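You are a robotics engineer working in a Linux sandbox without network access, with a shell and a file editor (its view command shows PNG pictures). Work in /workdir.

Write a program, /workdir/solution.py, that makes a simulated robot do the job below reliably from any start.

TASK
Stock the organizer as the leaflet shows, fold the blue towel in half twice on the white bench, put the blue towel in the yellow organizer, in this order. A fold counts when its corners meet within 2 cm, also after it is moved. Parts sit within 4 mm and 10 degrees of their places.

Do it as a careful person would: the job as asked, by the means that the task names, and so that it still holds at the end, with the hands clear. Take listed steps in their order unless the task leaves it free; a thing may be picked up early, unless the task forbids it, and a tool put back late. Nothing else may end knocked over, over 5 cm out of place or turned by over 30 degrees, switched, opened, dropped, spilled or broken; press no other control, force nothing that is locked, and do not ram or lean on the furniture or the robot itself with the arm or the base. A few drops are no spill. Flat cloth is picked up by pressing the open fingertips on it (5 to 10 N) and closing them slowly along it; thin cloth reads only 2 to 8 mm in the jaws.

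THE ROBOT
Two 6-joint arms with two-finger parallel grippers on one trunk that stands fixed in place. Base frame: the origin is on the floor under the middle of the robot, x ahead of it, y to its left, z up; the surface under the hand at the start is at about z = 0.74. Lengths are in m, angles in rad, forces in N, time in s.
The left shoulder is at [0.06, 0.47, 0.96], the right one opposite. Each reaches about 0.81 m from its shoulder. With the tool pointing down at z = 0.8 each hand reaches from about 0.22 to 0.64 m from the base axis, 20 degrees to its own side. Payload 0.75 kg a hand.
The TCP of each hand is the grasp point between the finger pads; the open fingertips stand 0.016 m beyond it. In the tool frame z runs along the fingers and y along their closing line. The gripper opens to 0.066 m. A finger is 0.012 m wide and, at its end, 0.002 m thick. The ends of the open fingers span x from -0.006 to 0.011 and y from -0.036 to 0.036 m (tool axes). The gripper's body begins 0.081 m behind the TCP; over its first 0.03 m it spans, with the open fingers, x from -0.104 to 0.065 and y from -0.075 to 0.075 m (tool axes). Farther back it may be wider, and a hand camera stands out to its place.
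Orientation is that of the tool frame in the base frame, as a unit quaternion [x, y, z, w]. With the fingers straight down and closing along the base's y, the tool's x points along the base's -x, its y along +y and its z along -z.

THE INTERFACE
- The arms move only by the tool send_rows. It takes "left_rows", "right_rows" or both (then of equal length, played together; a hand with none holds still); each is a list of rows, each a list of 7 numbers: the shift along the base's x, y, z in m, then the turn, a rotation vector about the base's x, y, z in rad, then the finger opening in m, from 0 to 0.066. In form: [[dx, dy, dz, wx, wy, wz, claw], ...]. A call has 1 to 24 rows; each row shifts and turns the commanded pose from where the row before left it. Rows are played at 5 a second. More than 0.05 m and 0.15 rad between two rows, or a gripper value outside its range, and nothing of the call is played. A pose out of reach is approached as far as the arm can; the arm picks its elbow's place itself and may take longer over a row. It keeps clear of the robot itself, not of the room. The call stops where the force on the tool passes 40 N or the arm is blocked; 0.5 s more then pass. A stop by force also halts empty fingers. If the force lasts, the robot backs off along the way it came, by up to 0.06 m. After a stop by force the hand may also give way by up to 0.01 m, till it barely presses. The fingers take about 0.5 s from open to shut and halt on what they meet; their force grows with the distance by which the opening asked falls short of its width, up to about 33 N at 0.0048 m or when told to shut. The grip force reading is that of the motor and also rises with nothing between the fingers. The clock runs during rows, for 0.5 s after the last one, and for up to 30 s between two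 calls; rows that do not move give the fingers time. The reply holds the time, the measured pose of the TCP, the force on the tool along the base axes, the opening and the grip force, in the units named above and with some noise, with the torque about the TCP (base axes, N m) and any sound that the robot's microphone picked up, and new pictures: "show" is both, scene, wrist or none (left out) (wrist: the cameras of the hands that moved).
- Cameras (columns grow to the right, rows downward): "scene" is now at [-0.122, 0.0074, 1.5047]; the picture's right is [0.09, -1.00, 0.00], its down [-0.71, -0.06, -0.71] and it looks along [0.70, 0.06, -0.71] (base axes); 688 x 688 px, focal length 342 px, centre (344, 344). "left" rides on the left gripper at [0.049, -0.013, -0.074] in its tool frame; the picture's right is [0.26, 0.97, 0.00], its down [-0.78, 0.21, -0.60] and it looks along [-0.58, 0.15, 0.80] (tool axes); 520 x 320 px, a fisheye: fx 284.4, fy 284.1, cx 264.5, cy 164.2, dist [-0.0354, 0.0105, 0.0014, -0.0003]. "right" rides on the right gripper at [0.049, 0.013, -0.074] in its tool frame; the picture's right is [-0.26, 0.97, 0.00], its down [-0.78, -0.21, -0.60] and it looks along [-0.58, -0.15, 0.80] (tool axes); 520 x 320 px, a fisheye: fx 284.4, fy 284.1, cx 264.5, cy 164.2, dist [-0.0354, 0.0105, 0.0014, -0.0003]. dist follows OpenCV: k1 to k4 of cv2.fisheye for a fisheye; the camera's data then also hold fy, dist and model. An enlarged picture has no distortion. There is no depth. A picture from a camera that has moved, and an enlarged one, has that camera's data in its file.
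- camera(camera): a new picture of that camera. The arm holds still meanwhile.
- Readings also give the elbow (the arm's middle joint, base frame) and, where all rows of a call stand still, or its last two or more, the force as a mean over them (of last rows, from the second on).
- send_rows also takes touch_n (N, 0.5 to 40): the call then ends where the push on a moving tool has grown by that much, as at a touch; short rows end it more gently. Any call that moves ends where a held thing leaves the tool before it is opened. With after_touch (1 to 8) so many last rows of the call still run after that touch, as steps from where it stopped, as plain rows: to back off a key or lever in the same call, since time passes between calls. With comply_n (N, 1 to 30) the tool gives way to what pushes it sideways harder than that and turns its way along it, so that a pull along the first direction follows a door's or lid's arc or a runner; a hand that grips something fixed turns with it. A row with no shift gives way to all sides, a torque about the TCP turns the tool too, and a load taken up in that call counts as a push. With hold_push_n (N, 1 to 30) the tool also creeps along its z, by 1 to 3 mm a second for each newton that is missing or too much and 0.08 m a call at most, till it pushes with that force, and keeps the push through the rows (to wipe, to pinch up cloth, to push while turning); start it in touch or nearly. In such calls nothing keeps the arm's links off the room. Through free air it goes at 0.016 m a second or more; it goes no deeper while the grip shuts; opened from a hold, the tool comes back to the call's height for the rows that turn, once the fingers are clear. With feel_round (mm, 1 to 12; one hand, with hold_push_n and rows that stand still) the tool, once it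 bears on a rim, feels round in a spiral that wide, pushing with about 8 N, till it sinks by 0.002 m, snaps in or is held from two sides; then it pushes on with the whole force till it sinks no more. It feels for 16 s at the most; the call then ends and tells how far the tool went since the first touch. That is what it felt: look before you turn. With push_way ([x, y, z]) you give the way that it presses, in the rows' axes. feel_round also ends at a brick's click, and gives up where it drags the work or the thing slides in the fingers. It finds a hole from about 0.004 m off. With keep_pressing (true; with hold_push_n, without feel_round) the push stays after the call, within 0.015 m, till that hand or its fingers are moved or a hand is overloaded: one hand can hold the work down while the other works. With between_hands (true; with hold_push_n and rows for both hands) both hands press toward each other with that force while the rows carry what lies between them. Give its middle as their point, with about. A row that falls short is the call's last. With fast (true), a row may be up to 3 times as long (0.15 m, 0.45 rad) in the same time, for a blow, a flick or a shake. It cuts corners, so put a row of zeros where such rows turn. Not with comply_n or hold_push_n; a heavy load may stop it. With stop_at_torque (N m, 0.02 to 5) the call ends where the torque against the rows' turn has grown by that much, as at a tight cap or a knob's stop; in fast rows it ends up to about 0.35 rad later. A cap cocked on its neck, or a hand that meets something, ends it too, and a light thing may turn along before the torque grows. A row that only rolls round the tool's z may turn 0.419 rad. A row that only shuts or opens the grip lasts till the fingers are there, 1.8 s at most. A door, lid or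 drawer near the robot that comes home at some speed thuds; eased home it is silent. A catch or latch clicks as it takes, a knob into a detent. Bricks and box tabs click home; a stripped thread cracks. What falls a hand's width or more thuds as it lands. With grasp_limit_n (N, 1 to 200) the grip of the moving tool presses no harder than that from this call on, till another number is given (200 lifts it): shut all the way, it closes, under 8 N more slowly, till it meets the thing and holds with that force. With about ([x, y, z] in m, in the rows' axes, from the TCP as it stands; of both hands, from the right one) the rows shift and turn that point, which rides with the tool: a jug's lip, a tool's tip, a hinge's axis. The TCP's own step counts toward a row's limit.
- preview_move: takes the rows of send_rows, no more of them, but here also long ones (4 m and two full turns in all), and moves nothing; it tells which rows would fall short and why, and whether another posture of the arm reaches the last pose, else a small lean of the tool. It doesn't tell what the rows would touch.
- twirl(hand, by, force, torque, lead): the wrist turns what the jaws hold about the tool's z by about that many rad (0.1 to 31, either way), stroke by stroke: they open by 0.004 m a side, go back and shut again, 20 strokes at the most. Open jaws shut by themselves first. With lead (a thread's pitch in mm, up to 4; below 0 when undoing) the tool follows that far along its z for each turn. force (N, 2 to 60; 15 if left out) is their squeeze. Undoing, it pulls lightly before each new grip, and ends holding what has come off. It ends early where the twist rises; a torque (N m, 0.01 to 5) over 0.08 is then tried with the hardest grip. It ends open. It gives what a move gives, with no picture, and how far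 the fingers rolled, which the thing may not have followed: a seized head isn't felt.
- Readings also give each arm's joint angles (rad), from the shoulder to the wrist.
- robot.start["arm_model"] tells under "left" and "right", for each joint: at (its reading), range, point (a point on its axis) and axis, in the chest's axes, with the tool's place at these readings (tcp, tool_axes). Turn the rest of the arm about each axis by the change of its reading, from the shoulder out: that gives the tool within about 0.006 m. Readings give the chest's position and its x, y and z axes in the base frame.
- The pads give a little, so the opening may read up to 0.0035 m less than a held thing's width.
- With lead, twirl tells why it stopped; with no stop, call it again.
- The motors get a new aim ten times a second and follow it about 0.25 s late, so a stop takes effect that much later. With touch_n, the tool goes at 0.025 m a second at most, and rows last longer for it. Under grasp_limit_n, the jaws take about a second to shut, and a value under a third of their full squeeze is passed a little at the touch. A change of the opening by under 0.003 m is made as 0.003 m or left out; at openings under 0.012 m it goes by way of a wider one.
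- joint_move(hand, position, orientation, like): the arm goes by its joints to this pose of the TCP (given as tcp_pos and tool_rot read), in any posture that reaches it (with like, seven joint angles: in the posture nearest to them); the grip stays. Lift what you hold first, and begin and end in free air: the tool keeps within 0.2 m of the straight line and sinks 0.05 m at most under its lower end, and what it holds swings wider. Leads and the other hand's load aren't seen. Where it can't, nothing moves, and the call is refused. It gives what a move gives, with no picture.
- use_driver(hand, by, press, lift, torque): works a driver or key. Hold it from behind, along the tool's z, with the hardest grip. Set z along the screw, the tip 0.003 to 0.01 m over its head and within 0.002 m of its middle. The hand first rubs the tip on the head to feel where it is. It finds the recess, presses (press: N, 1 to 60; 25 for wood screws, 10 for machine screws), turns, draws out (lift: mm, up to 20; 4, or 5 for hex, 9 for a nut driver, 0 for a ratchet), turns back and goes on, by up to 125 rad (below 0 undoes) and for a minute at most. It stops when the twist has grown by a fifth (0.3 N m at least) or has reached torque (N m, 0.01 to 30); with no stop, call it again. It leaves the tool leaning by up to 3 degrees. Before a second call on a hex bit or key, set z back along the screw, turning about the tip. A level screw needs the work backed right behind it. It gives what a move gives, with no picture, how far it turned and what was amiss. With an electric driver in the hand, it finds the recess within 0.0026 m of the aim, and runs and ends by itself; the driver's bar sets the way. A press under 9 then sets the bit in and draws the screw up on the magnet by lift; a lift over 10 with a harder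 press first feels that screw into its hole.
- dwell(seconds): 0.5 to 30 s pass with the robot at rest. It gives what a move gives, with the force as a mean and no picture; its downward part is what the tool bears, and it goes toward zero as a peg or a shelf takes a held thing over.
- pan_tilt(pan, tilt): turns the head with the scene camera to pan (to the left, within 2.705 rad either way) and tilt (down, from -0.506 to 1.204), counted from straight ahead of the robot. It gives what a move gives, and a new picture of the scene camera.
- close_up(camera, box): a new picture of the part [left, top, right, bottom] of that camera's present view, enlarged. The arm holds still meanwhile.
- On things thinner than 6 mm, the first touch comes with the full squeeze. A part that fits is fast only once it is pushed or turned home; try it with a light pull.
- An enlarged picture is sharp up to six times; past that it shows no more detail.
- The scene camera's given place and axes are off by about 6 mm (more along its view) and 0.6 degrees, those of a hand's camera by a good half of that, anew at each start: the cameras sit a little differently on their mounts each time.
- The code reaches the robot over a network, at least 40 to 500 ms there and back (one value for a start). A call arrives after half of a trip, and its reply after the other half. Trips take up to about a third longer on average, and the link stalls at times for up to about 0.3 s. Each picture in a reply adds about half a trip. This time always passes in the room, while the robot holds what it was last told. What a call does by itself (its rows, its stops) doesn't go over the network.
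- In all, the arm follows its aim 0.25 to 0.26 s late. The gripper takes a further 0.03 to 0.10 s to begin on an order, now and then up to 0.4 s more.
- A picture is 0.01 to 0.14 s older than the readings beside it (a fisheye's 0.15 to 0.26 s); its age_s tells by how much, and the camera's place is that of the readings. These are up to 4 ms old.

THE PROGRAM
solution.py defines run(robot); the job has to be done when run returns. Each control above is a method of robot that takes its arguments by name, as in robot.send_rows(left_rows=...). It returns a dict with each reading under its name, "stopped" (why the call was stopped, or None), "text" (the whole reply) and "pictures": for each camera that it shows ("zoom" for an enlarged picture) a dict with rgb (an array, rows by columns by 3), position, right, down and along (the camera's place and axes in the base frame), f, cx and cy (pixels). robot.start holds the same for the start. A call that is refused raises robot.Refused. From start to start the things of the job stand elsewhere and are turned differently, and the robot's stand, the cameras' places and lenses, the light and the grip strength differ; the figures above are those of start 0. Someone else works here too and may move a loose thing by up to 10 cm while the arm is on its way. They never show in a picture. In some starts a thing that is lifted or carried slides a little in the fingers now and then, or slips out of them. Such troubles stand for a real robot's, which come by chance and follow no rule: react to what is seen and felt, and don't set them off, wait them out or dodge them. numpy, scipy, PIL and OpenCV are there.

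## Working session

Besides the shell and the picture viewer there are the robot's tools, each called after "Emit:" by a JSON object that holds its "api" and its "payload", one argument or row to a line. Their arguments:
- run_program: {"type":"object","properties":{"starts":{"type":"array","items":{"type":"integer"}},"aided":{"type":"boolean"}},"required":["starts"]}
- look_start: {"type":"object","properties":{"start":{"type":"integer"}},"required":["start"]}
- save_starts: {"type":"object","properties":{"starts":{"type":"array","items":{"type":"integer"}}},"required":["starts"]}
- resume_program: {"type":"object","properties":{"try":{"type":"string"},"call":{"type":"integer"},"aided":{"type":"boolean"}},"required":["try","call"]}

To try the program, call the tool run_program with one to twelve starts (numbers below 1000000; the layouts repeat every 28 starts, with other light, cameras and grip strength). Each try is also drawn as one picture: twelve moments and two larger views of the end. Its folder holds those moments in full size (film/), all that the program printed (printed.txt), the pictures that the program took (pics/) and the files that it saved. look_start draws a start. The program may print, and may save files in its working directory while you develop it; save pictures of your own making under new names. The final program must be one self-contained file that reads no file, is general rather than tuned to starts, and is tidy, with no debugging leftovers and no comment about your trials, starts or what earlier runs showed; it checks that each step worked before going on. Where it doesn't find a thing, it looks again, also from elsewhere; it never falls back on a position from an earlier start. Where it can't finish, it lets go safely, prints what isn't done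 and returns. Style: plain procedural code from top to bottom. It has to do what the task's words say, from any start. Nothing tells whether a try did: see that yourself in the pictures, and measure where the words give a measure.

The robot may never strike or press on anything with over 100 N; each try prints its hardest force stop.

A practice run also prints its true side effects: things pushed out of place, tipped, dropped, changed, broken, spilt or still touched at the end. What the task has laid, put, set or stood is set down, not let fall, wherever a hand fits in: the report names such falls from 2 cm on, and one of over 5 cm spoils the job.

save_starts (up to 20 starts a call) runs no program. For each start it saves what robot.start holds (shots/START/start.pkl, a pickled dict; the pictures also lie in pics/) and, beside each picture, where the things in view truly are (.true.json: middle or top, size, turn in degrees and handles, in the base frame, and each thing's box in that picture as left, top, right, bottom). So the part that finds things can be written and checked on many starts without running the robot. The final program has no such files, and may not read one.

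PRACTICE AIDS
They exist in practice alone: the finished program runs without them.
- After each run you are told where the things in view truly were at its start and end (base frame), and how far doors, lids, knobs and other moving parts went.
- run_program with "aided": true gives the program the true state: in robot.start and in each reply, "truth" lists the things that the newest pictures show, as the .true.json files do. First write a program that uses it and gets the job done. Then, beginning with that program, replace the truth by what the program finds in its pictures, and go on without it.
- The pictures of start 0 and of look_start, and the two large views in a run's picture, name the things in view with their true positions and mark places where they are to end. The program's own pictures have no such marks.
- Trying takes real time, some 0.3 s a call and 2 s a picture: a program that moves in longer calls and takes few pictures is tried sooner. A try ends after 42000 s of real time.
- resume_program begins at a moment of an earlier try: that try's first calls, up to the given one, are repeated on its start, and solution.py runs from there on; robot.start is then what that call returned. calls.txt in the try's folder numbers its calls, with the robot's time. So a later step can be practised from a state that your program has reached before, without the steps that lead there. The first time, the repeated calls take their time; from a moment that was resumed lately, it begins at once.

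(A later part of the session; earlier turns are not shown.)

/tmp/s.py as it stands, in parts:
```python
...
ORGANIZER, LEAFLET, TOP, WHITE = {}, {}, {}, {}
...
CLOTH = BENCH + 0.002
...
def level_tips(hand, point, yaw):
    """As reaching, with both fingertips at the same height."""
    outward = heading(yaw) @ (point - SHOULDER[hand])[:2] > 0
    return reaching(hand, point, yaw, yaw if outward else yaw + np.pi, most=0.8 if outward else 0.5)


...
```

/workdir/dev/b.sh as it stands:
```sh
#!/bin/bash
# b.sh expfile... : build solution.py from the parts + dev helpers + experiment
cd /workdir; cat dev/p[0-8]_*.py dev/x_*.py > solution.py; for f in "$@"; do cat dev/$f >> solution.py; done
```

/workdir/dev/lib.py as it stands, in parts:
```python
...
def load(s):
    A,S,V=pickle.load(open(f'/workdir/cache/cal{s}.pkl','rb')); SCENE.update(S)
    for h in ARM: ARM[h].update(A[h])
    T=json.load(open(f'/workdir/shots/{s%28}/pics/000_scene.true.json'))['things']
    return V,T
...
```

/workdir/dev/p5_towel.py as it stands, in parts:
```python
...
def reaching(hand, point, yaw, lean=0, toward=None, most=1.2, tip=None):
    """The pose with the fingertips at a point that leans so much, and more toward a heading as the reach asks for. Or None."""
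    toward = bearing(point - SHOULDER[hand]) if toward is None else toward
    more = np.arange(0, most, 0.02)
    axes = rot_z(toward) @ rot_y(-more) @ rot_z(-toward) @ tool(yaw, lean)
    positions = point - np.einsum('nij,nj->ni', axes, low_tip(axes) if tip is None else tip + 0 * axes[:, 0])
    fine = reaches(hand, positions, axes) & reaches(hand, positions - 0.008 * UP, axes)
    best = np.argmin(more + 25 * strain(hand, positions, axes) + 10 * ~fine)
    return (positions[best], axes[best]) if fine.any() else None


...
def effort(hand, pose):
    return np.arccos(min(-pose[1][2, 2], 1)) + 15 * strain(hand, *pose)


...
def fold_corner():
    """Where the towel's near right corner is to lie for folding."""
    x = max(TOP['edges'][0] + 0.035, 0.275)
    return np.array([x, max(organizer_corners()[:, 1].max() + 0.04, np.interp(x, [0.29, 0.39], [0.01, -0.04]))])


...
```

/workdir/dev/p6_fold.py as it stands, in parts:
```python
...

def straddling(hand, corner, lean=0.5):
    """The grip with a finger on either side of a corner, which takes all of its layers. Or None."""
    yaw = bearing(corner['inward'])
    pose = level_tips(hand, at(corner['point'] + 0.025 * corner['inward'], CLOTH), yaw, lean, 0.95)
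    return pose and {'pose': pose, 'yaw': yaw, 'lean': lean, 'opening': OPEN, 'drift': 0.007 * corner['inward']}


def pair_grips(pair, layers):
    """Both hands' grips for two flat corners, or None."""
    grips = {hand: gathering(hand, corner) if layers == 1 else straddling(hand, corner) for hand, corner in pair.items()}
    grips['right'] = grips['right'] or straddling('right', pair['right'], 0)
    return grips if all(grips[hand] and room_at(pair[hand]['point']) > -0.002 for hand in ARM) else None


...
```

```bash
cd /workdir && cat dev/p4_slide.py && cat dev/lib.py dev/x_dev.py dev/x_towel.py
```

```text
# ---------------------------------------------------------------- making room on the bench

ASIDE = {'left': (np.array([0.3, 0.6, 0.93]), tool(0.3)), 'right': (np.array([0.27, -0.47, 0.97]), tool(0.3))}
EASY_REACH = 0.56            # a more stretched arm reads its own friction as a high force
SPIN = 0.028                 # pushed this far (m) beside its centre of mass, the organizer turns by 1 rad per m


def cross(a, b):
    return a[..., 0] * b[..., 1] - a[..., 1] * b[..., 0]


def low_tip(axes):
    """The lowest point of the fingertips, in the tool's axes."""
    return np.stack(np.broadcast_arrays(0.002 + 0.006 * np.clip(-axes[..., 2, 0] / 0.1, -1, 1), 0, TIP), -1)


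def strain(hand, positions, axes):
    return np.maximum(norm(positions - HAND * axes[..., 2] - SHOULDER[hand]) - EASY_REACH, 0)


def stand_aside(robot):
    """Takes the empty hands out of the scene camera's view of the bench's middle."""
    for _ in range(2):
        paths = {}
        for hand in ARM:
            position, axes = tcp(hand)
            if norm(position - ASIDE[hand][0]) > 0.04 and 'tip' not in ARM[hand]:
                clear = position + max(0.92 - position[2], 0) * (UP - 0.5 * axes[:, 2] * [1, 1, 0]), axes
                paths[hand] = line(hand, (position, axes), clear, 0.048) + line(hand, clear, ASIDE[hand], 0.048)
        if paths:
            follow(robot, paths)


def leaflet_gap(points):
    behind, aside = np.moveaxis((points[..., :2] - LEAFLET['pose'][:2]) @ rot_z(LEAFLET['pose'][2])[:2, :2], -1, 0)
    return np.maximum(-behind, np.abs(aside) - 0.21)


def organizer_corners(poses=None):
    return on_organizer(HALF_ORGANIZER * [[1, 1], [-1, -1], [1, -1], [-1, 1]], BENCH, poses)[..., :2]


def organizer_weight():
    """The organizer's centre of mass, in its own axes."""
    seated = in_state('seated')
    masses = np.array([0.5] + [140 * nipple['radius'] * nipple['length'] for nipple in seated])
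    return masses @ ([(-0.035, 0)] + [nipple['place'] for nipple in seated]) / masses.sum()


def possible_pushes():
    """Pushes with the open fingertips on each side of the organizer. Yields their poses and the organizer's along them."""
    weight, gone = organizer_weight(), np.arange(0, 0.42, 0.003)
    for side in np.arange(4) * np.pi / 2:
        normal, across = heading(side), heading(side + np.pi / 2)
        half = HALF_ORGANIZER @ np.abs(across) - 0.042
        for place in np.r_[np.linspace(-half, half, 9), weight @ across + np.array([-0.012, 0, 0.012])]:
            yaws = ORGANIZER['pose'][2] + gone * (weight @ across - place) / SPIN
            centres = on_organizer(weight, 0)[:2] + 0.003 * (np.cumsum(heading(yaws + side), 1).T - heading(yaws[0] + side))
            poses = np.column_stack([centres - rot_z(yaws)[:, :2, :2] @ weight, yaws])
            touches = on_organizer(place * across - HALF_ORGANIZER * normal, BENCH + 0.006, poses)
            steps = np.unique(np.searchsorted(np.cumsum(norm(np.diff(touches, axis=0))), np.arange(0, 0.4, 0.014))[:-1])
            for lean in (0.5, 0.8):
                axes = tool(yaws[steps] + side, lean)
                yield touches[steps] - np.einsum('nij,nj->ni', axes, low_tip(axes)), axes, poses[steps]


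def best_push(cost):
    """The hand and the path of the push that lowers a cost of the organizer's pose the most, or None."""
    corners, heights = organizer_corners(), widened(height_map(), 0.004)
    room = min(leaflet_gap(corners).min() - 0.005, 0.015), min(bench_margin(corners).min() - 0.003, -0.03)
    best = (cost(ORGANIZER['pose'][None])[0] - 0.012, None)
    for positions, axes, poses in possible_pushes():
        corners, start = organizer_corners(poses), positions[0] - 0.022 * unit(axes[0, :, 2] * [1, 1, 0])
        doubt = 0.025 * np.abs(poses[:, 2] - poses[0, 2])
        free = (leaflet_gap(corners).min(1) > room[0] + doubt) & (bench_margin(corners).min(1) > room[1] + doubt)
        crowded = max(sunk(heights, gripper_points(OPEN), start, axes[0]), 0)
        for hand in ARM:
            fine = np.cumprod(free & reaches(hand, positions, axes) & reaches(hand, start, axes[0])) > 0
            costs = cost(poses) + doubt + 0.3 * (strain(hand, positions, axes) + crowded) + 10 * ~fine
            if costs.min() < best[0] and leaflet_gap(start - 0.15 * axes[0, :, 2]) > 0.06:
                best = (costs.min(), (hand, [(start, axes[0])] + list(zip(positions, axes))[:np.argmin(costs) + 1], poses[np.argmin(costs)]))
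    return best[1]


def find_organizer_again(robot, near):
    stand_aside(robot)
    for half in (0.3, 0.45):
        pose = find_organizer(scene_look(robot, near, half))
        if pose is not None:
            return place_organizer(pose)
    raise GiveUp('the organizer is not to be seen')


def slide_organizer(robot, cost, enough, tries):
    """Pushes the organizer till the cost of its pose is low enough. Returns the poses that it was pushed from."""
    left_behind = []
    for _ in range(tries):
        push = best_push(cost) if cost(ORGANIZER['pose'][None])[0] > enough else None
        if push is None:
            break
        hand, path, expected = push
        if travel(robot, hand, path[0], height_map(), grip=OPEN):
            left_behind.append(ORGANIZER['pose'])
            follow(robot, {hand: path[1:]})
            log('  pushed', hand, mm(tcp(hand)[0] - path[0][0]), mm(tcp(hand)[0] - path[-1][0]), ARM[hand]['force'])
            position, axes = tcp(hand)
            move(robot, hand, position - 0.025 * axes[:, 2], axes)
        before = ORGANIZER['pose']  #dev
        find_organizer_again(robot, (ORGANIZER['pose'][:2] + expected[:2]) / 2)
        log('  slid', mm(ORGANIZER['pose'] - before), 'of', mm(expected - before), 'now', ORGANIZER['pose'], 'left', mm(organizer_corners()[:, 1].max()))
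    return left_behind


def make_room(robot):
    """Slides the organizer to the right, so that both hands reach the free part of the bench. Returns the way back."""
    def cost(poses):
        in_the_way = np.maximum(organizer_corners(poses)[..., 1].max(1) + 0.09, 0)
        return in_the_way * (1 + np.abs(wrap(4 * poses[:, 2])) / 3)

    return slide_organizer(robot, cost, 0.05, 5)[::-1]


def slide_back(robot, way_back):
    """Slides the organizer back through these poses. Tells whether it ends near the last."""
    for goal in way_back:
        def cost(poses):
            return norm(poses[:, :2] - goal[:2]) + 0.12 * np.abs(wrap(poses[:, 2] - goal[2]))

        slide_organizer(robot, cost, 0.03, 4 if goal is way_back[-1] else 1)
    return not way_back or cost(ORGANIZER['pose'][None])[0] < 0.05
import sys,pickle,glob,json
exec(open('/workdir/dev/p1_core.py').read()); exec(open('/workdir/dev/p2_see.py').read()); exec(open('/workdir/dev/p3_stock.py').read())
np.set_printoptions(precision=4,suppress=True,linewidth=200)
def load(s):
    A,S,V=pickle.load(open(f'/workdir/cache/cal{s}.pkl','rb')); SCENE.update(S)
    for h in ARM: ARM[h].update(A[h])
    T=json.load(open(f'/workdir/shots/{s%28}/pics/000_scene.true.json'))['things']
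    return V,T
def sheet(ims,cols,fn='/workdir/view/a.png'):
    h=max(i.shape[0] for i in ims); w=max(i.shape[1] for i in ims)
    ims=[cv2.copyMakeBorder(np.ascontiguousarray(i),0,h-i.shape[0],0,w-i.shape[1],0) for i in ims]; ims+=[ims[0]*0]*(-len(ims)%cols)
    cv2.imwrite(fn,np.vstack([np.hstack(ims[i:i+cols]) for i in range(0,len(ims),cols)])[...,::-1])

import pickle, os, time, json
LOG=[]; TRUTH={}
_note=note
def note(reply):
    if reply.get('truth'):
        for t in reply['truth']:
            if 'nipple' not in t['name'] and 'centre' in t: TRUTH[t['name']]=t
        TRUTH['all']=reply['truth']
    if 'time' in reply: TRUTH['time']=reply['time']
    return _note(reply)
def log(*a):
    with open('log.txt','a') as f: print('%.0f'%TRUTH.get('time',0),*a,file=f)
np.set_printoptions(precision=4,suppress=True,linewidth=200)
def start_no(): return int(os.getcwd().split('start')[-1].split('_')[0])
def cached_calibrate(robot):
    note(robot.start); fn='/workdir/cache/cal%d.pkl'%start_no()
    if os.path.exists(fn):
        follow(robot, {hand: line(hand, tcp(hand), parked(hand), 0.045) for hand in ARM})
        pic = note(robot.pan_tilt(pan=0.08, tilt=0.85))['pictures']['scene']
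        A,S,V=pickle.load(open(fn,'rb')); SCENE.update(S); SCENE['picture']=pic
        for h in ARM: ARM[h]['error']=A[h]['error']; ARM[h]['fingers']=A[h]['fingers']
        return V
    t0=time.time(); V=calibrate(robot); log('cal',time.time()-t0,[len(V[h]) for h in V],SCENE['error'],[ARM[h]['error'] for h in ARM])
    pickle.dump((ARM,SCENE,V),open(fn,'wb')); pickle.dump(TRUTH,open(fn.replace('cal','truth'),'wb'))
    follow(robot, {hand: line(hand, tcp(hand), (tcp(hand)[0]+[0,0,0.1],tool(0)), 0.045) for hand in ARM})
    follow(robot, {hand: line(hand, tcp(hand), parked(hand), 0.045) for hand in ARM})
    return V
def corners(): return np.array(TRUTH['blue towel']['own_corners'])

_send=send
def send(robot,commands,grips,**o):
    r=_send(robot,commands,grips,**o)
    if r['stopped']: log('  STOP',r['stopped'][:90])
    return r
SHOT=[0]
def truth_box():
    o=TRUTH['yellow organizer']; a=np.radians(o['yaw']+90)
    return {'middle':np.array(o['centre'][:2]),'yaw':a}
KEPT=[0]
def keep(tag,hand,view,nipple,held=None):
    cam={k:v for k,v in view.items() if k not in('colour','classes')}
    pickle.dump(dict(tag=tag,hand=hand,cam=cam,mount=ARM[hand]['camera']|{'rgb':None},pose=tcp(hand),width=ARM[hand]['width'],k=NIPPLES.index(nipple) if False else [n is nipple for n in NIPPLES].index(True),held=held,nipples=[dict(n) for n in NIPPLES],org=ORGANIZER['pose'],white=dict(WHITE),truth=TRUTH.get('all')),open('k%03d_%s.pkl'%(KEPT[0],tag),'wb')); KEPT[0]+=1
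def log_truth():
    out=[]
    for n in NIPPLES:
        T=[t for t in TRUTH.get('all',[]) if t['name'].startswith(n['kind']) and abs(t['size'][2]-n['length'])<0.003]
        out.append(n['state'][:2]+(':%d/%d'%(1e3*norm(np.array(T[0]['centre'])-n['middle']),T[0]['tilt']) if T and n['middle'] is not None else ''))
    log('TRUTH',*out)
def begin(robot):
    V = cached_calibrate(robot)
    for h in ARM: ARM[h]['camera'] = mounted(hand_view(robot, h), tcp(h))
    WHITE.update(scene=white_of(SCENE['bench']), left=white_of(V['left']), right=white_of(V['right']))
    find_bench([read_view(c, 'scene') for c in SCENE['bench']])
    H = cv2.dilate(ARM['right']['fingers'].astype(np.uint8), np.ones((5, 5)))
    return [read_view(c, 'right', H) for c in V['right']]
def keep_views(views):
    pickle.dump(dict(views=[{k:v for k,v in w.items() if k not in('colour','classes')}|{'seen':w['colour'][...,3]>0.5} for w in views],nipples=[dict(n) for n in NIPPLES],org=ORGANIZER['pose'],white=dict(WHITE),top=dict(TOP),truth=TRUTH.get('all')),open('s%03d.pkl'%KEPT[0],'wb'))
def experiment(robot): pass
LIMIT=[1e9]
_follow=follow
def follow(robot,paths,grip=None,**o):
    if TRUTH.get('time',0)>LIMIT[0]: LIMIT[0]=1e9; raise GiveUp('time limit')
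    return _follow(robot,paths,grip,**o)

def mm(v, d=0): return ((np.asarray(v) * 1e3).round(d) if d else (np.asarray(v) * 1e3).round().astype(int)).ravel().tolist()
OFFS = []
def tc(): return corners() + (at(np.median(OFFS, 0), 0) if OFFS else 0)
def learn_offset(outline):
    C = outline_corners(outline)
    for p in corners():
        c = min(C, key=lambda c: norm(c['point'] - p[:2]))
        if p[2] < 0.7425 and abs(c['angle'] - 1.57) < 0.3 and norm(c['point'] - p[:2]) < 0.018: OFFS.append(c['point'] - 0.001 * c['inward'] - p[:2])
def nearest_true(p):
    if 'blue towel' not in TRUTH: return ''
    k = np.argmin(norm(tc() - p)); return 'c%d%s' % (k, str(mm(tc()[k] - p)).replace(' ', ''))
def true_gaps():
    if 'blue towel' not in TRUTH: return ''
    T = tc(); return ' '.join('%d-%d%s' % (j, i, str(mm(T[j] - T[i])).replace(' ', '')) for i in range(4) for j in range(4) if (T[i][2], i) < (T[j][2], j) and norm(T[i] - T[j]) < 0.07)
def snap(tag,arrows=(),mid=(0.52,0.2),half=0.33):
    cam=TOWEL['camera']; g=level_grid(mid,half,0.001,0.743); im=sample(cam,g)[::-1,::-1,::-1].copy()
    px=lambda q:(int((mid[1]+half-q[1])*1e3),int((mid[0]+half-q[0])*1e3)); T=TRUTH.get('blue towel')
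    for k,p in enumerate(tc() if T else []):
        u=px(on_level(cam['pos'],unit(p-cam['pos']),0.743))
        cv2.circle(im,u,3,(0,0,255),1); cv2.putText(im,'%d:%d'%(k,round((p[2]-0.74)*1e3)),(u[0]+5,u[1]),0,0.7,(0,0,255),2)
    for a,b in arrows: cv2.arrowedLine(im,px(a),px(b),(0,160,0),2,tipLength=0.08)
    cv2.putText(im,'s%d.%d %s'%(start_no(),SHOT[0],tag),(5,36),0,1.2,(0,100,0),3)
    cv2.imwrite('top%02d.png'%SHOT[0],im); dump(cam,tag,'top%02d.pkl'%SHOT[0]); SHOT[0]+=1
    log('TOP',SHOT[0]-1,tag,T and T['lies_open'],T and mm(tc()))
def dump(cam,tag,fn=None,**more):
    if fn is None: fn='w%03d_%s.pkl'%(KEPT[0],tag); KEPT[0]+=1
    T=TRUTH.get('blue towel')
    pickle.dump(dict(more,cam=cam,tag=tag,truth=T,tc=T and tc(),top=dict(TOP,towel=None),org=dict(ORGANIZER),leaf=dict(LEAFLET),pose={h:tcp(h) for h in ARM},tips={h:tips(h) for h in ARM if 'tip' in ARM[h]}),open(fn,'wb'))
def wide(robot, tag, z=0.9):
    cam = scene_zoom(robot, at(fold_corner() + [0.07, 0.16], z), 0.25); dump(cam, tag); log('  ', tag, mm(tc()) if 'blue towel' in TRUTH else '', [ARM[h]['width'] for h in ARM], true_gaps())
```

```bash
cd /workdir && cat dev/e21.py | head -80; cat dev/y_grips.py | head -60
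```

```text
def pop():
    Q = json.load(open('/workdir/dev/queue.json'))
    if 'mock' not in os.getcwd(): json.dump(Q[1:], open('/workdir/dev/queue.json', 'w'))
    return Q[int(os.environ.get('V', 0))]
def both(**st): return {h: dict(st, lean=st.get('lean', (0, 0))[k]) for k, h in enumerate(ARM)}
def turn_piece(robot, outline):
    for k in range(2):
        middle, long, short, angle = box(outline); along = np.pi / 2 + wrap(2 * (angle - np.pi / 2)) / 2 if k == 0 else wrap(2 * angle) / 2
        if abs(along) < 0.1: break
        shove(robot, 'left', middle, np.array([0.33 + long / 2, 0.11]), -along)
        outline = look_at_towel(robot); log('TURNED', true_gaps(), box(outline))
    snap('turned'); return outline
def run(robot):
    v = pop(); resumed(robot, '026_start0/top02.pkl' if v == 'diag1' else '026_start0/top03.pkl'); log('VARIANT', v)
    try:
        outline = look_at_towel(robot); width = 0.297
        if v == 'diag1':
            pair = near_pair(outline); snap('flat'); width, length = np.roll(SIDES, full_edge(pair))
            hem_fold(robot, pair, length, 0.32, 0.15, 'F1', both(kind='diag', tail=0.013, span=0.052, push=12))
            outline = look_at_towel(robot); snap('F1'); log('FOLD1', true_gaps(), box(outline))
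        pair = near_pair(turn_piece(robot, outline))
        styles = both(kind='straddle', inset=0.024, span=OPEN, push=7, lean=(0.3, 0.5)) if v == 'straddle' else both(kind='hem', tail=0.02, span=0.052, push=18, inset=0.022, lean=(0.3, 0.4))
        hem_fold(robot, pair, width, 0.33, 0.1, 'F2', styles, level=CLOTH + 0.007, again=v == 'hem')
        outline = look_at_towel(robot); snap('F2'); log('FOLD2', true_gaps(), box(outline))
    except GiveUp as e: log('GIVEUP', e)

def sharp(outline, corner, least=0.012, most=0.07):
    """The corner with its point where its two straight edges cross."""
    lines = []
    for side in (-1, 1):
        way = heading(bearing(corner['inward']) + side * np.pi / 4)
        along, off = (outline - corner['point']) @ way, cross(way, outline - corner['point'])
        near = (least < along) & (along < most) & (np.abs(off) < 0.008 + 0.15 * along)
        if near.sum() < 8:
            return corner
        slope, start = np.polyfit(along[near], off[near], 1)
        normal = np.array([-way[1], way[0]])
        lines.append((normal - slope * way, start))
    return dict(corner, point=corner['point'] + np.linalg.solve([l[0] for l in lines], [l[1] for l in lines]))


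def near_pair(outline):
    return {hand: sharp(outline, corner) for hand, corner in near_corners(outline).items()}


def reaching(hand, point, yaw, toward=None, most=1.2, tip=None, ease=0, least=0):
    toward = bearing(point - SHOULDER[hand]) if toward is None else toward
    leans = np.arange(0, most, 0.02)
    axes = rot_z(toward) @ rot_y(-leans) @ rot_z(-toward) @ tool(yaw, least or ARM[hand].get('lean', 0) * (tip is not None))
    positions = point - np.einsum('nij,nj->ni', axes, low_tip(axes) if tip is None else tip + 0 * axes[:, 0])
    fine = reaches(hand, positions, axes) & reaches(hand, positions - 0.008 * UP, axes)
    best = np.argmin(leans + ease * strain(hand, positions, axes) + 10 * ~fine)
    return (positions[best], axes[best]) if fine.any() else None


def press_on(robot, poses, opening):
    """Brings the open fingertips of each hand down on its pose."""
    follow(robot, {hand: line(hand, tcp(hand), (at(p, 0.88), a), 0.048) + line(hand, (at(p, 0.88), a), (p + 0.03 * UP, a), 0.048) for hand, (p, a) in poses.items()}, grip=opening)
    follow(robot, {hand: line(hand, tcp(hand), (p + 0.01 * UP, a), 0.02) for hand, (p, a) in poses.items()})
    follow(robot, {hand: line(hand, tcp(hand), (p - at(0.5 * (tcp(hand)[0] - p), 0.008), a), 0.007) for hand, (p, a) in poses.items()})
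    for hand, (p, a) in poses.items(): ARM[hand]['tip'] = low_tip(a)
    log('    down', *[(mm(tcp(hand)[0] - p), mm(turn_between(a, tcp(hand)[1]))) for hand, (p, a) in poses.items()])


def rub(robot, drifts, before, after, push=7):
    """Moves the fingers slowly from one opening to another while their tips press and drift."""
    shares = np.r_[0, 0, np.linspace(0, 1, int(abs(after - before) / 0.007) + 2), 1]
    send(robot, {hand: [(share * at(drift, 0), DOWN) for share in np.r_[shares[1:], 1]] for hand, drift in drifts.items()},
         {hand: before + (after - before) * shares[1:] for hand in drifts}, hold_push_n=push, push_way=[0, 0, -1])
    for hand in drifts: ARM[hand]['slack'][1] = 1


def lift(robot, hands, height, **o):
    follow(robot, {hand: line(hand, tcp(hand), (tcp(hand)[0] + (BENCH + height - tips(hand)[2]) * UP, tcp(hand)[1]), 0.012) for hand in hands}, **o)


def gather(robot, pair, tail=0.012, span=0.044, push=7):
    poses = {}
    for hand, corner in pair.items():
        yaw = grip_yaw(hand, corner, turn_for(pair))
        poses[hand] = level_tips(hand, at(corner['point'] + (tail + span / 2) * corner['inward'], CLOTH), yaw)
        ARM[hand].update(yaw=yaw, lean=0)
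    press_on(robot, poses, span); peek(robot, 'G0', list(pair))
    rub(robot, {hand: span / 2 * corner['inward'] for hand, corner in pair.items()}, span, 0, push)
    lift(robot, pair, 0.015, grip=0)
```

```bash
cd /workdir && cat > /tmp/q.py <<'EOF'
exec(open('/workdir/dev/lib.py').read())
for f in ('p4_slide','p5_towel','p6_fold'): exec(open('/workdir/dev/%s.py'%f).read())
D=pickle.load(open('/workdir/runs/026_start0/top03.pkl','rb')); TOP.update(D['top']); ORGANIZER.update(D['org']); LEAFLET.update(D['leaf'])
print(fold_corner(), ORGANIZER['pose'], TOP['edges'])
for hand,yaw in (('left',-np.pi/4),('right',np.pi/4)):
  for x in (0.3,0.33,0.39):
    print(hand,x,end=': ')
    for y in (-0.02,0.02,0.05,0.1,0.15,0.2,0.25):
        r=[]
        for lean in (0,0.3,0.5):
            p=level_tips(hand,np.array([x,y,CLOTH]),yaw,lean,0.95)
            r.append('-' if p is None else '%.2f'%effort(hand,p))
        print(y,'/'.join(r),end='  ')
    print()
EOF
python3 /tmp/q.py
```

```text
[0.2866 0.01  ] [ 0.5117 -0.2421  0.1533] [ 0.2516 -0.4262 -0.8672]
left 0.3: -0.02 0.00/0.30/0.50  0.02 0.00/0.30/0.50  0.05 0.00/0.30/-  0.1 0.00/0.30/-  0.15 0.00/-/-  0.2 0.00/-/-  0.25 0.00/-/-  
left 0.33: -0.02 0.02/0.30/0.50  0.02 0.00/0.30/0.50  0.05 0.00/0.30/-  0.1 0.00/0.30/-  0.15 0.00/0.30/-  0.2 0.00/-/-  0.25 0.00/-/-  
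left 0.39: -0.02 0.19/0.30/0.50  0.02 0.00/0.30/0.50  0.05 0.00/0.30/-  0.1 0.00/0.30/-  0.15 0.00/0.30/-  0.2 0.00/0.30/-  0.25 0.00/0.30/-  
right 0.3: -0.02 0.00/0.30/0.50  0.02 0.00/0.30/0.50  0.05 0.10/0.30/0.50  0.1 0.34/0.34/0.50  0.15 0.62/0.62/0.62  0.2 1.08/1.08/1.08  0.25 -/-/-  
right 0.33: -0.02 0.00/0.30/0.50  0.02 0.02/0.30/0.50  0.05 0.17/0.30/0.50  0.1 0.40/0.40/0.50  0.15 0.68/0.68/0.68  0.2 1.19/1.19/1.19  0.25 -/-/-  
right 0.39: -0.02 0.00/0.30/0.50  0.02 0.19/0.30/0.50  0.05 0.32/0.32/0.50  0.1 0.54/0.54/0.54  0.15 0.84/0.84/0.84  0.2 -/-/-  0.25 -/-/-  
```

```bash
cd /workdir && python3 - <<'EOF'
import re
p='dev/p5_towel.py'; s=open(p).read()
s=s.replace('''"""The pose with the fingertips at a point that leans so much, and more toward a heading as the reach asks for. Or None."""''','''"""The pose with the fingertips at a point that leans so much, or more or less toward a heading as the reach asks for. Or None."""''')
s=s.replace("more = np.arange(0, most, 0.02)","more = np.arange(-lean, most, 0.02)")
s=s.replace("best = np.argmin(more + 25 *","best = np.argmin(np.abs(more) + 25 *")
open(p,'w').write(s)
p='dev/p6_fold.py'; s=open(p).read()
s=s.replace("def straddling(hand, corner, lean=0.5):","def straddling(hand, corner, lean=0.4):")
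s=s.replace("    grips['right'] = grips['right'] or straddling('right', pair['right'], 0)\n","")
open(p,'w').write(s)
EOF
dev/b.sh e22.py t22.py; for v in 0 1 2; do V=$v timeout 300 python3 dev/mock.py 0 2>&1 | tail -5; wc -l /tmp/mock/999_start0/log.txt; done; cut -c1-200 /tmp/mock/999_start0/log.txt | grep -v '^[0-9]* TOP' | head -70
```

```text
mock ok: calls 75 sim s 120 pics 29
38 /tmp/mock/999_start0/log.txt
mock ok: calls 77 sim s 123 pics 30
39 /tmp/mock/999_start0/log.txt
mock ok: calls 100 sim s 152 pics 41
54 /tmp/mock/999_start0/log.txt
0 VARIANT all pat1
4 LOOK area 0.98 [295] ['90', '90'] [[292, 304], [304, 292]] [290, 10] True
8    over left ([2, 2], 'c1[120,-22,22]')
8    over right ([2, 2], 'c1[120,273,22]')
10     down ([-9, 4, -9], [9, 10, -5]) ([-4, -5, -11], [-10, 10, -2])
14     closed ('left', 0.002, 'c1[77,24,0]') ('right', 0.002, 'c1[73,225,-14]')
14    held [-46, 43] [48, 47] 
14    held [449, 368, 741, 412, 285, 764, 518, 240, 741, 595, 464, 741] [0.002, 0.002] 
18    hang [449, 368, 741, 412, 285, 764, 518, 240, 741, 595, 464, 741] [] 
22    lying [297] ([310, 300], '90', [292, 160], 'c1[102,-15,22]') ([310, 0], '90', [160, 292], 'c1[102,285,22]') [300] 
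24    again left ([2, 2], 'c1[100,-17,22]')
24    again right ([2, 2], 'c1[100,283,22]')
26    placed [-6, 2, -2] [-6, -5, -24] c1[70,30,20]
26    low [449, 368, 741, 412, 285, 764, 518, 240, 741, 595, 464, 741] [0.002, 0.002] 
35 FOLD1  (array([0.395, 0.15 ]), 0.30000001192092896, 0.16999998688697815, np.float64(1.5707963267948966)) True
41     down ([1, -4, -5], [-4, -7, -3])
46    shoved left [3, 0, -3] [-3, 8, 3] [-0.4  0.4  0.6]
51   TURNED  (array([0.45  , 0.1335]), 0.30000001192092896, 0.16699999570846558, np.float64(3.141592653589793))
56    over left ([2, 2], 'c1[110,66,22]')
56    over right ([2, 2], 'c1[110,233,22]')
58     down ([-8, 6, -10], [11, 9, -6]) ([6, 5, -3], [13, -5, -4])
63     closed ('left', 0.002, 'c1[91,87,-1]') ('right', 0.002, 'c1[80,202,-11]')
63    held [-21, 18] [31, 30] 
63    held [449, 368, 741, 412, 285, 764, 518, 240, 741, 595, 464, 741] [0.002, 0.002] 
66    hang [449, 368, 741, 412, 285, 764, 518, 240, 741, 595, 464, 741] [] 
70    lying [297] ([310, 190], '90', [160, 148], 'c1[102,95,22]') ([310, 20], '90', [148, 160], 'c1[102,265,22]') [170] 
72    again left ([2, 2], 'c1[100,93,22]')
72    again right ([2, 2], 'c1[100,263,22]')
74    placed [0, -1, 0] [-4, -4, -4] c1[82,112,14]
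74    low [449, 368, 741, 412, 285, 764, 518, 240, 741, 595, 464, 741] [0.002, 0.002] 
81 FOLD2  (array([0.3875, 0.105 ]), 0.17000000178813934, 0.1550000011920929, np.float64(1.5707963267948966)) True
88     down ([-8, 5, -10], [10, 10, -1])
92    squared [449, 368, 741, 412, 285, 764, 518, 240, 741, 595, 464, 741] [0.002] 
99 SQUARED  (array([0.3875, 0.105 ]), 0.17000000178813934, 0.1550000011920929, np.float64(1.5707963267948966))
105     down ([-8, 6, -10], [12, 8, -5])
107    pat [449, 368, 741, 412, 285, 764, 518, 240, 741, 595, 464, 741] [0.02] 
112 PAT1  (array([0.3875, 0.105 ]), 0.17000000178813934, 0.1550000011920929, np.float64(1.5707963267948966))
118     down ([1, -3, -5], [-4, -8, -4])
123    shoved left [3, -1, -1] [-6, 2, 2] [-0.4  0.4  0.6]
129   TURNED  (array([0.545 , 0.0175]), 0.16999998688697815, 0.1550000011920929, np.float64(3.141592653589793))
136     down ([6, 1, -3], [8, -7, -4])
140     closed ('right', 0.002, 'c2[-35,258,-34]')
140    T1 [449, 368, 741, 412, 285, 764, 518, 240, 741, 595, 464, 741] [0.002] 
144    T3 [449, 368, 741, 412, 285, 764, 518, 240, 741, 595, 464, 741] [0.002] 
152 PUT  (array([ 0.565, -0.235]), 0.16999998688697815, 0.15000000596046448, np.float64(3.141592653589793)) [-9]
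152 IN True
```

```bash
cd /workdir && dev/b.sh e22.py && cat dev/queue.json && tail -5 solution.py
```

```text
["pat1","far pat0","all pat1"]
    for h in ARM: ARM[h]['camera'] = mounted(hand_view(robot, h), tcp(h))
    try:
        if 'all' in v: return fold_towel(robot)
        if fold_again(robot, look_at_towel(robot), 0.297): finish(robot, show(robot, 'F2'))
    except GiveUp as e: log('GIVEUP', e)
```

Emit:
{"api": "resume_program", "payload": {
  "try": "026_start0",
  "call": 90,
  "aided": true
}}

```text
start 0: the program ran to its end; ended at 267 s after 33 calls; force stops 0; side effects: none; picture: runs/039_start0/film.png
truly, at the start (base frame, m): yellow organizer middle [0.462, 0.026, 0.755], turned -81.0 degrees; brass pipe nipple middle [0.318, -0.196, 0.759], turned -177.0 degrees; brass pipe nipple middle [0.632, -0.241, 0.765], turned 127.0 degrees; brass pipe nipple middle [0.553, -0.187, 0.772], turned 106.0 degrees; brass pipe nipple middle [0.576, -0.286, 0.778], turned -31.0 degrees; brass pipe nipple middle [0.661, -0.173, 0.784], turned -54.0 degrees; brass pipe nipple middle [0.438, -0.279, 0.791], turned -87.0 degrees; black pipe nipple middle [0.552, -0.35, 0.759], turned -84.0 degrees; black pipe nipple middle [0.343, -0.355, 0.765], turned -179.0 degrees; black pipe nipple middle [0.451, -0.177, 0.772], turned -65.0 degrees; black pipe nipple middle [0.296, -0.277, 0.778], turned 66.0 degrees; black pipe nipple middle [0.35, -0.257, 0.784], turned 119.0 degrees; black pipe nipple middle [0.504, -0.215, 0.791], turned 176.0 degrees; blue towel middle [0.475, 0.37, 0.755], its own corners [[0.439, 0.372, 0.741], [0.402, 0.289, 0.764], [0.508, 0.244, 0.741], [0.585, 0.468, 0.741]], 36% lying open; white bench top [0.595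, 0.215, 0.74], turned -90.0 degrees; yellow organizer top [0.516, 0.034, 0.744], turned -81.0 degrees
truly, at the end (base frame, m): yellow organizer middle [0.509, -0.238, 0.755], turned -81.0 degrees; brass pipe nipple middle [0.318, -0.196, 0.759], turned -177.0 degrees; brass pipe nipple middle [0.654, -0.355, 0.765], turned 128.0 degrees; brass pipe nipple middle [0.58, -0.367, 0.772], turned 111.0 degrees; brass pipe nipple middle [0.601, -0.364, 0.778], turned -8.0 degrees; brass pipe nipple middle [0.694, -0.348, 0.784], turned -63.0 degrees; brass pipe nipple middle [0.456, -0.387, 0.791], turned -92.0 degrees; black pipe nipple middle [0.557, -0.373, 0.759], turned -83.0 degrees; black pipe nipple middle [0.341, -0.359, 0.765], turned 176.0 degrees; black pipe nipple middle [0.485, -0.386, 0.772], turned -69.0 degrees; black pipe nipple middle [0.296, -0.277, 0.778], turned 66.0 degrees; black pipe nipple middle [0.374, -0.403, 0.784], turned 113.0 degrees; black pipe nipple middle [0.532, -0.378, 0.791], turned 171.0 degrees; blue towel middle [0.428, 0.073, 0.753], its own corners [[0.296, 0.059, 0.741], [0.473, 0.188, 0.761], [0.414, 0.124, 0.753], [0.286, 0.03, 0.746]], 29% lying open; white bench top [0.595, 0.215, 0.74], turned -90.0 degrees; yellow organizer top [0.564, -0.229, 0.744], turned -81.0 degrees
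```

```bash
cd /workdir && cut -c1-260 runs/039_start0/log.txt; ls runs/039_start0; cat dev/mv.py
```

```text
195 VARIANT pat1
203     down ([1, 0, -3], [-2, -9, -3])
208    shoved left [1, -8, -1] [-14, 8, 11] [-14.2   7.5  17.3]
216   TURNED 1-2[13,7,9] 0-3[6,-1,7] (array([0.4532, 0.1414]), 0.3026878535747528, 0.16669900715351105, np.float64(3.125946715343632))
216 TOP 0 turned 0.5 [597, 223, 748, 314, 225, 750, 301, 218, 741, 591, 224, 741]
221    over left ([0, 1], 'c2[-3,1,-1]')
221    over right ([-2, -2], 'c2[-18,159,-1]')
224     down ([3, -3, -1], [-13, -14, -3]) ([0, 2, -2], [11, -1, 2])
238   STOP stopped in row 11 (right hand): the held thing left the tool; the commanded pose is now th
242     closed ('left', 0.0115, 'c1[-13,3,21]') ('right', 0.0032, 'c1[-22,103,27]')
242    held [-29, 23] [30, 24] 1-2[11,-12,14] 0-3[5,-1,3]
242    held [584, 221, 744, 317, 194, 771, 306, 206, 757, 579, 222, 741] [0.0115, 0.0032] 1-2[11,-12,14] 0-3[5,-1,3]
247    hang [310, 81, 814, 258, 160, 1072, 240, 85, 986, 298, 54, 799] [] 0-3[12,27,15]
252    lying [297] ([306, 75], '113', [28, 112], 'c0[-8,-6,-1]') ([291, 37], '62', [64, 8], 'c3[3,16,-1]') [41] 3-0[-4,-16,0]
calls.txt
film
film.png
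log.txt
pics
printed.txt
solution.py
top00.pkl
top00.png
w000_over_l.pkl
w001_over_r.pkl
w002_held_s.pkl
w003_held_l.pkl
w004_held_r.pkl
w005_hang_s.pkl
w006_half.pkl
# mv.py RUN_startN cols width names... : montage of dumps by tag or topNN
import sys; exec(open('/workdir/dev/lib.py').read())
run,cols,W=sys.argv[1],int(sys.argv[2]),int(sys.argv[3]); H=W*3//4; ims=[]
for tag in sys.argv[4:]:
  for fn in ([f'/workdir/runs/{run}/{tag}.pkl'] if tag.startswith('top') else sorted(glob.glob(f'/workdir/runs/{run}/w*_{tag}.pkl'))):
    d=pickle.load(open(fn,'rb')); im=d['cam']['rgb'].copy()
    if d.get('tc') is not None:
      for k,p in enumerate(project(d['cam'],d['tc'])):
        p=np.clip(p,-999,2000); cv2.circle(im,tuple(int(v) for v in p),5,(255,0,0),1); cv2.putText(im,str(k),(int(p[0])+8,int(p[1])+k*6-6),0,0.6,(255,0,0),2)
    im=cv2.resize(im,(W,W*im.shape[0]//im.shape[1]),interpolation=cv2.INTER_AREA)
    if im.shape[0]>H: o=(im.shape[0]-H)//2; im=im[o:o+H].copy()
    cv2.putText(im,tag+' '+d['tag']*tag.startswith('top'),(3,14),0,0.5,(0,255,0),1); ims.append(im)
sheet(ims,cols)
```

```bash
cd /workdir && python3 dev/mv.py 039_start0 3 480 top00 over_l over_r held_s held_l held_r hang_s half; tail -32 runs/039_start0/calls.txt | cut -c1-220
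```

```text
92 195.0 s camera
93 195.5 s camera
94 195.9 s camera
95 196.3 s close_up
96 200.3 s send_rows
97 201.6 s send_rows
98 203.0 s send_rows
99 208.0 s send_rows
100 209.6 s send_rows
101 215.2 s send_rows
102 216.5 s send_rows
103 216.8 s close_up
104 221.2 s send_rows
105 222.7 s send_rows
106 224.1 s send_rows
107 238.2 s send_rows
108 240.6 s send_rows
109 241.8 s send_rows
110 242.0 s close_up
111 242.5 s camera
112 242.9 s camera
113 244.4 s send_rows
114 246.6 s send_rows
115 248.4 s dwell
116 248.7 s close_up
117 251.8 s send_rows
118 252.1 s close_up
119 254.4 s send_rows
120 260.6 s send_rows
121 262.4 s send_rows
122 266.8 s send_rows
123 267.1 s close_up
```

View /workdir/view/a.png

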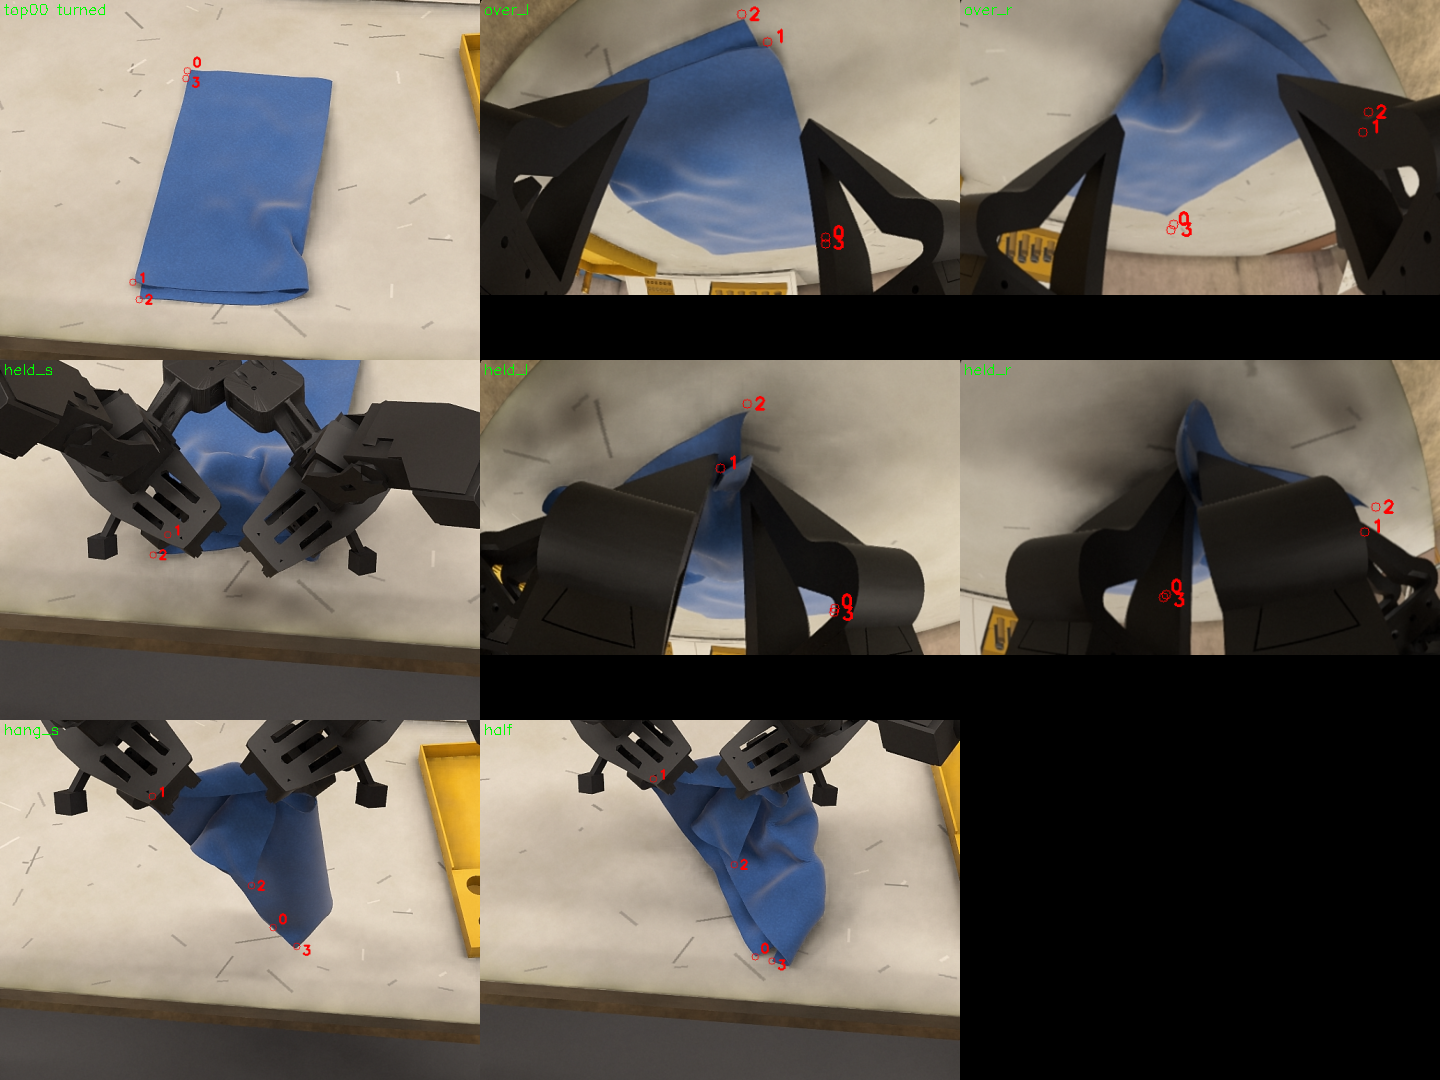

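```bash
cd /workdir && grep -n "def gripper_points" -A22 dev/p3_stock.py; cut -c1-250 runs/037_start0/log.txt; sed -n 100,112p runs/037_start0/calls.txt; ls runs/037_start0
```

```text
12:def gripper_points(opening):
13-    parts = [finger_points(opening, side) for side in (-1, 1)]
14-    for middle, half in BODY:
15-        box = np.stack(np.meshgrid(*[np.linspace(-1, 1, int(size / 0.009) + 2) for size in half]), -1).reshape(-1, 3)
16-        parts.append(middle + box[(np.abs(box[:, 0]) == 1) | (box[:, 2] == 1)] * half)
17-    return np.vstack(parts)
18-
19-
20-def height_map(but=None):
21-    """How high things stand on the bench."""
22-    gap, local = organizer_gap(MAP), in_organizer(MAP)
23-    heights = np.where((-0.005 < gap) & (gap < 0) & (local[..., 0] > -0.058), WALL, ground(MAP))
24-    behind, aside = np.moveaxis((MAP[..., :2] - LEAFLET['pose'][:2]) @ rot_z(LEAFLET['pose'][2])[:2, :2], -1, 0)
25-    heights = np.maximum(heights, BENCH + np.clip(3 * behind + 0.015, 0, 0.29) * (np.abs(aside) < 0.218))
26-    heights = np.maximum(heights, BENCH + 0.06 * TOP['towel'])
27-    for nipple in NIPPLES:
28-        if nipple is not but and nipple['state'] in ('loose', 'seated'):
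29-            end = nipple['length'] / 2 * nipple['axis']
30-            offset = MAP[..., :2] - nipple['middle'][:2]
31-            along = np.clip(offset @ end[:2] / max(end[:2] @ end[:2], 1e-9), -1, 1)
32-            top = nipple['middle'][2] + abs(end[2]) + nipple['radius'] * norm(nipple['axis'][:2])
33-            heights = np.maximum(heights, top * (norm(offset - along[..., None] * end[:2]) < nipple['radius'] + 0.001))
34-    return heights.astype(np.float32)
195 VARIANT straddle
201     down ([3, -4, -3], [-4, -6, 0])
206    shoved [3, -5, 2] [-17, 4, 15] [-16.8  11.2  16. ]
211 TURNED 1-2[10,10,9] 0-3[7,2,3] (array([0.4962, 0.1086]), 0.30626410245895386, 0.1690455675125122, np.float64(0.3449432437419096))
218     down ([1, -1, -3], [-6, -6, -3])
220    shoved [8, -1, 2] [-19, -25, 13] [ 17.  -11.6   5.9]
226 TURNED 1-2[13,9,9] 0-3[7,-2,3] (array([0.4837, 0.1121]), 0.3036518394947052, 0.1675480306148529, np.float64(0.1433632212221183))
226 TOP 0 turned 0.51 [615, 213, 744, 335, 173, 750, 322, 164, 741, 608, 215, 741]
233     down ([0, 1, -3], [-4, -2, 4]) ([0, 2, -2], [4, -6, 0])
233    F20 [615, 213, 744, 334, 173, 749, 322, 164, 741, 608, 215, 741] [0.066, 0.066] 1-2[12,9,8] 0-3[7,-2,3]
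244    pinched (0.003, [18, 19], 'c2[-18,9,9]') (0.0022, [22, 23], 'c2[-47,124,16]')
244    F21 [599, 221, 745, 332, 165, 767, 328, 163, 760, 600, 219, 741] [0.003, 0.0022] 1-2[4,2,7] 0-3[-1,2,4]
246    F2up [570, 211, 745, 335, 161, 837, 331, 159, 829, 572, 210, 741] [0.003, 0.002] 1-2[4,2,8] 0-3[-2,1,4]
250    F2hang [389, 145, 813, 333, 170, 1069, 328, 168, 1062, 385, 136, 808] [] 1-2[5,2,7] 0-3[4,9,5]
250     forces [ 1.2 -3.3 -5.7] [ 0.5  0.5 -7.2] [-2]
255    lying ([419, 146], '107', 'c3[-4,-2,-1]') ([424, -11], '97', 'c3[-9,154,-1]') [156] 3-0[-19,-5,0] 1-2[5,2,7]
258    F2near [420, 152, 741, 423, 145, 780, 418, 143, 773, 404, 145, 741] [0.003, 0.0022] 1-0[3,-7,39] 2-0[-2,-9,32] 3-0[-16,-7,0] 1-2[5,2,7] 1-3[19,0,39] 2-3[14,-2,32]
261    placed [1, 0, 1] [1, -1, 0]
261    F2low [420, 152, 741, 427, 142, 764, 422, 140, 757, 404, 145, 741] [0.003, 0.002] 1-0[7,-10,23] 2-0[2,-12,16] 3-0[-16,-7,0] 1-2[5,2,7] 1-3[23,-3,23] 2-3[18,-5,16]
267    F2open [432, 161, 741, 436, 147, 765, 431, 143, 763, 416, 155, 741] [0.0655, 0.0658] 1-0[4,-14,24] 2-0[-1,-18,22] 3-0[-16,-6,0] 1-2[5,4,2] 1-3[20,-8,24] 2-3[15,-12,22]
267     moved [-1, -3, -8] [6, 2, -7]
269     moved [-4, 7, 1] [-5, -4, 1]
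270    F2free [426, 167, 741, 433, 150, 762, 427, 142, 761, 412, 160, 741] [0.066, 0.066] 1-0[7,-17,21] 2-0[1,-25,20] 3-0[-14,-7,0] 1-2[6,8,1] 1-3[21,-10,21] 2-3[15,-18,20]
276 TOP 1 F2 0.27 [426, 167, 741, 433, 150, 762, 427, 142, 761, 412, 160, 741]
276 FOLD2 1-0[7,-17,21] 2-0[1,-25,20] 3-0[-14,-7,0] 1-2[6,8,1] 1-3[21,-10,21] 2-3[15,-18,20] (array([0.4918, 0.0756]), 0.17502324283123016, 0.1699938029050827, np.float64(3.060717111815994))
100 211.4 s close_up
101 215.5 s send_rows
102 216.7 s send_rows
103 218.1 s send_rows
104 220.1 s send_rows
105 221.8 s send_rows
106 225.7 s send_rows
107 225.9 s close_up
108 230.2 s send_rows
109 231.3 s send_rows
110 232.7 s send_rows
111 233.0 s close_up
112 233.4 s camera
calls.txt
film
film.png
log.txt
pics
printed.txt
solution.py
top00.pkl
top00.png
top01.pkl
top01.png
w000_F20_s.pkl
w001_F20_l.pkl
w002_F20_r.pkl
w003_F21_s.pkl
w004_F21_l.pkl
w005_F21_r.pkl
w006_F2up_s.pkl
w007_F2up_l.pkl
w008_F2up_r.pkl
w009_F2hang_s.pkl
w010_F2half.pkl
w011_F2near_s.pkl
w012_F2near_l.pkl
w013_F2near_r.pkl
w014_F2low_s.pkl
w015_F2low_l.pkl
w016_F2low_r.pkl
w017_F2open_s.pkl
w018_F2open_l.pkl
w019_F2open_r.pkl
w020_F2free_s.pkl
w021_F2free_l.pkl
w022_F2free_r.pkl
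```

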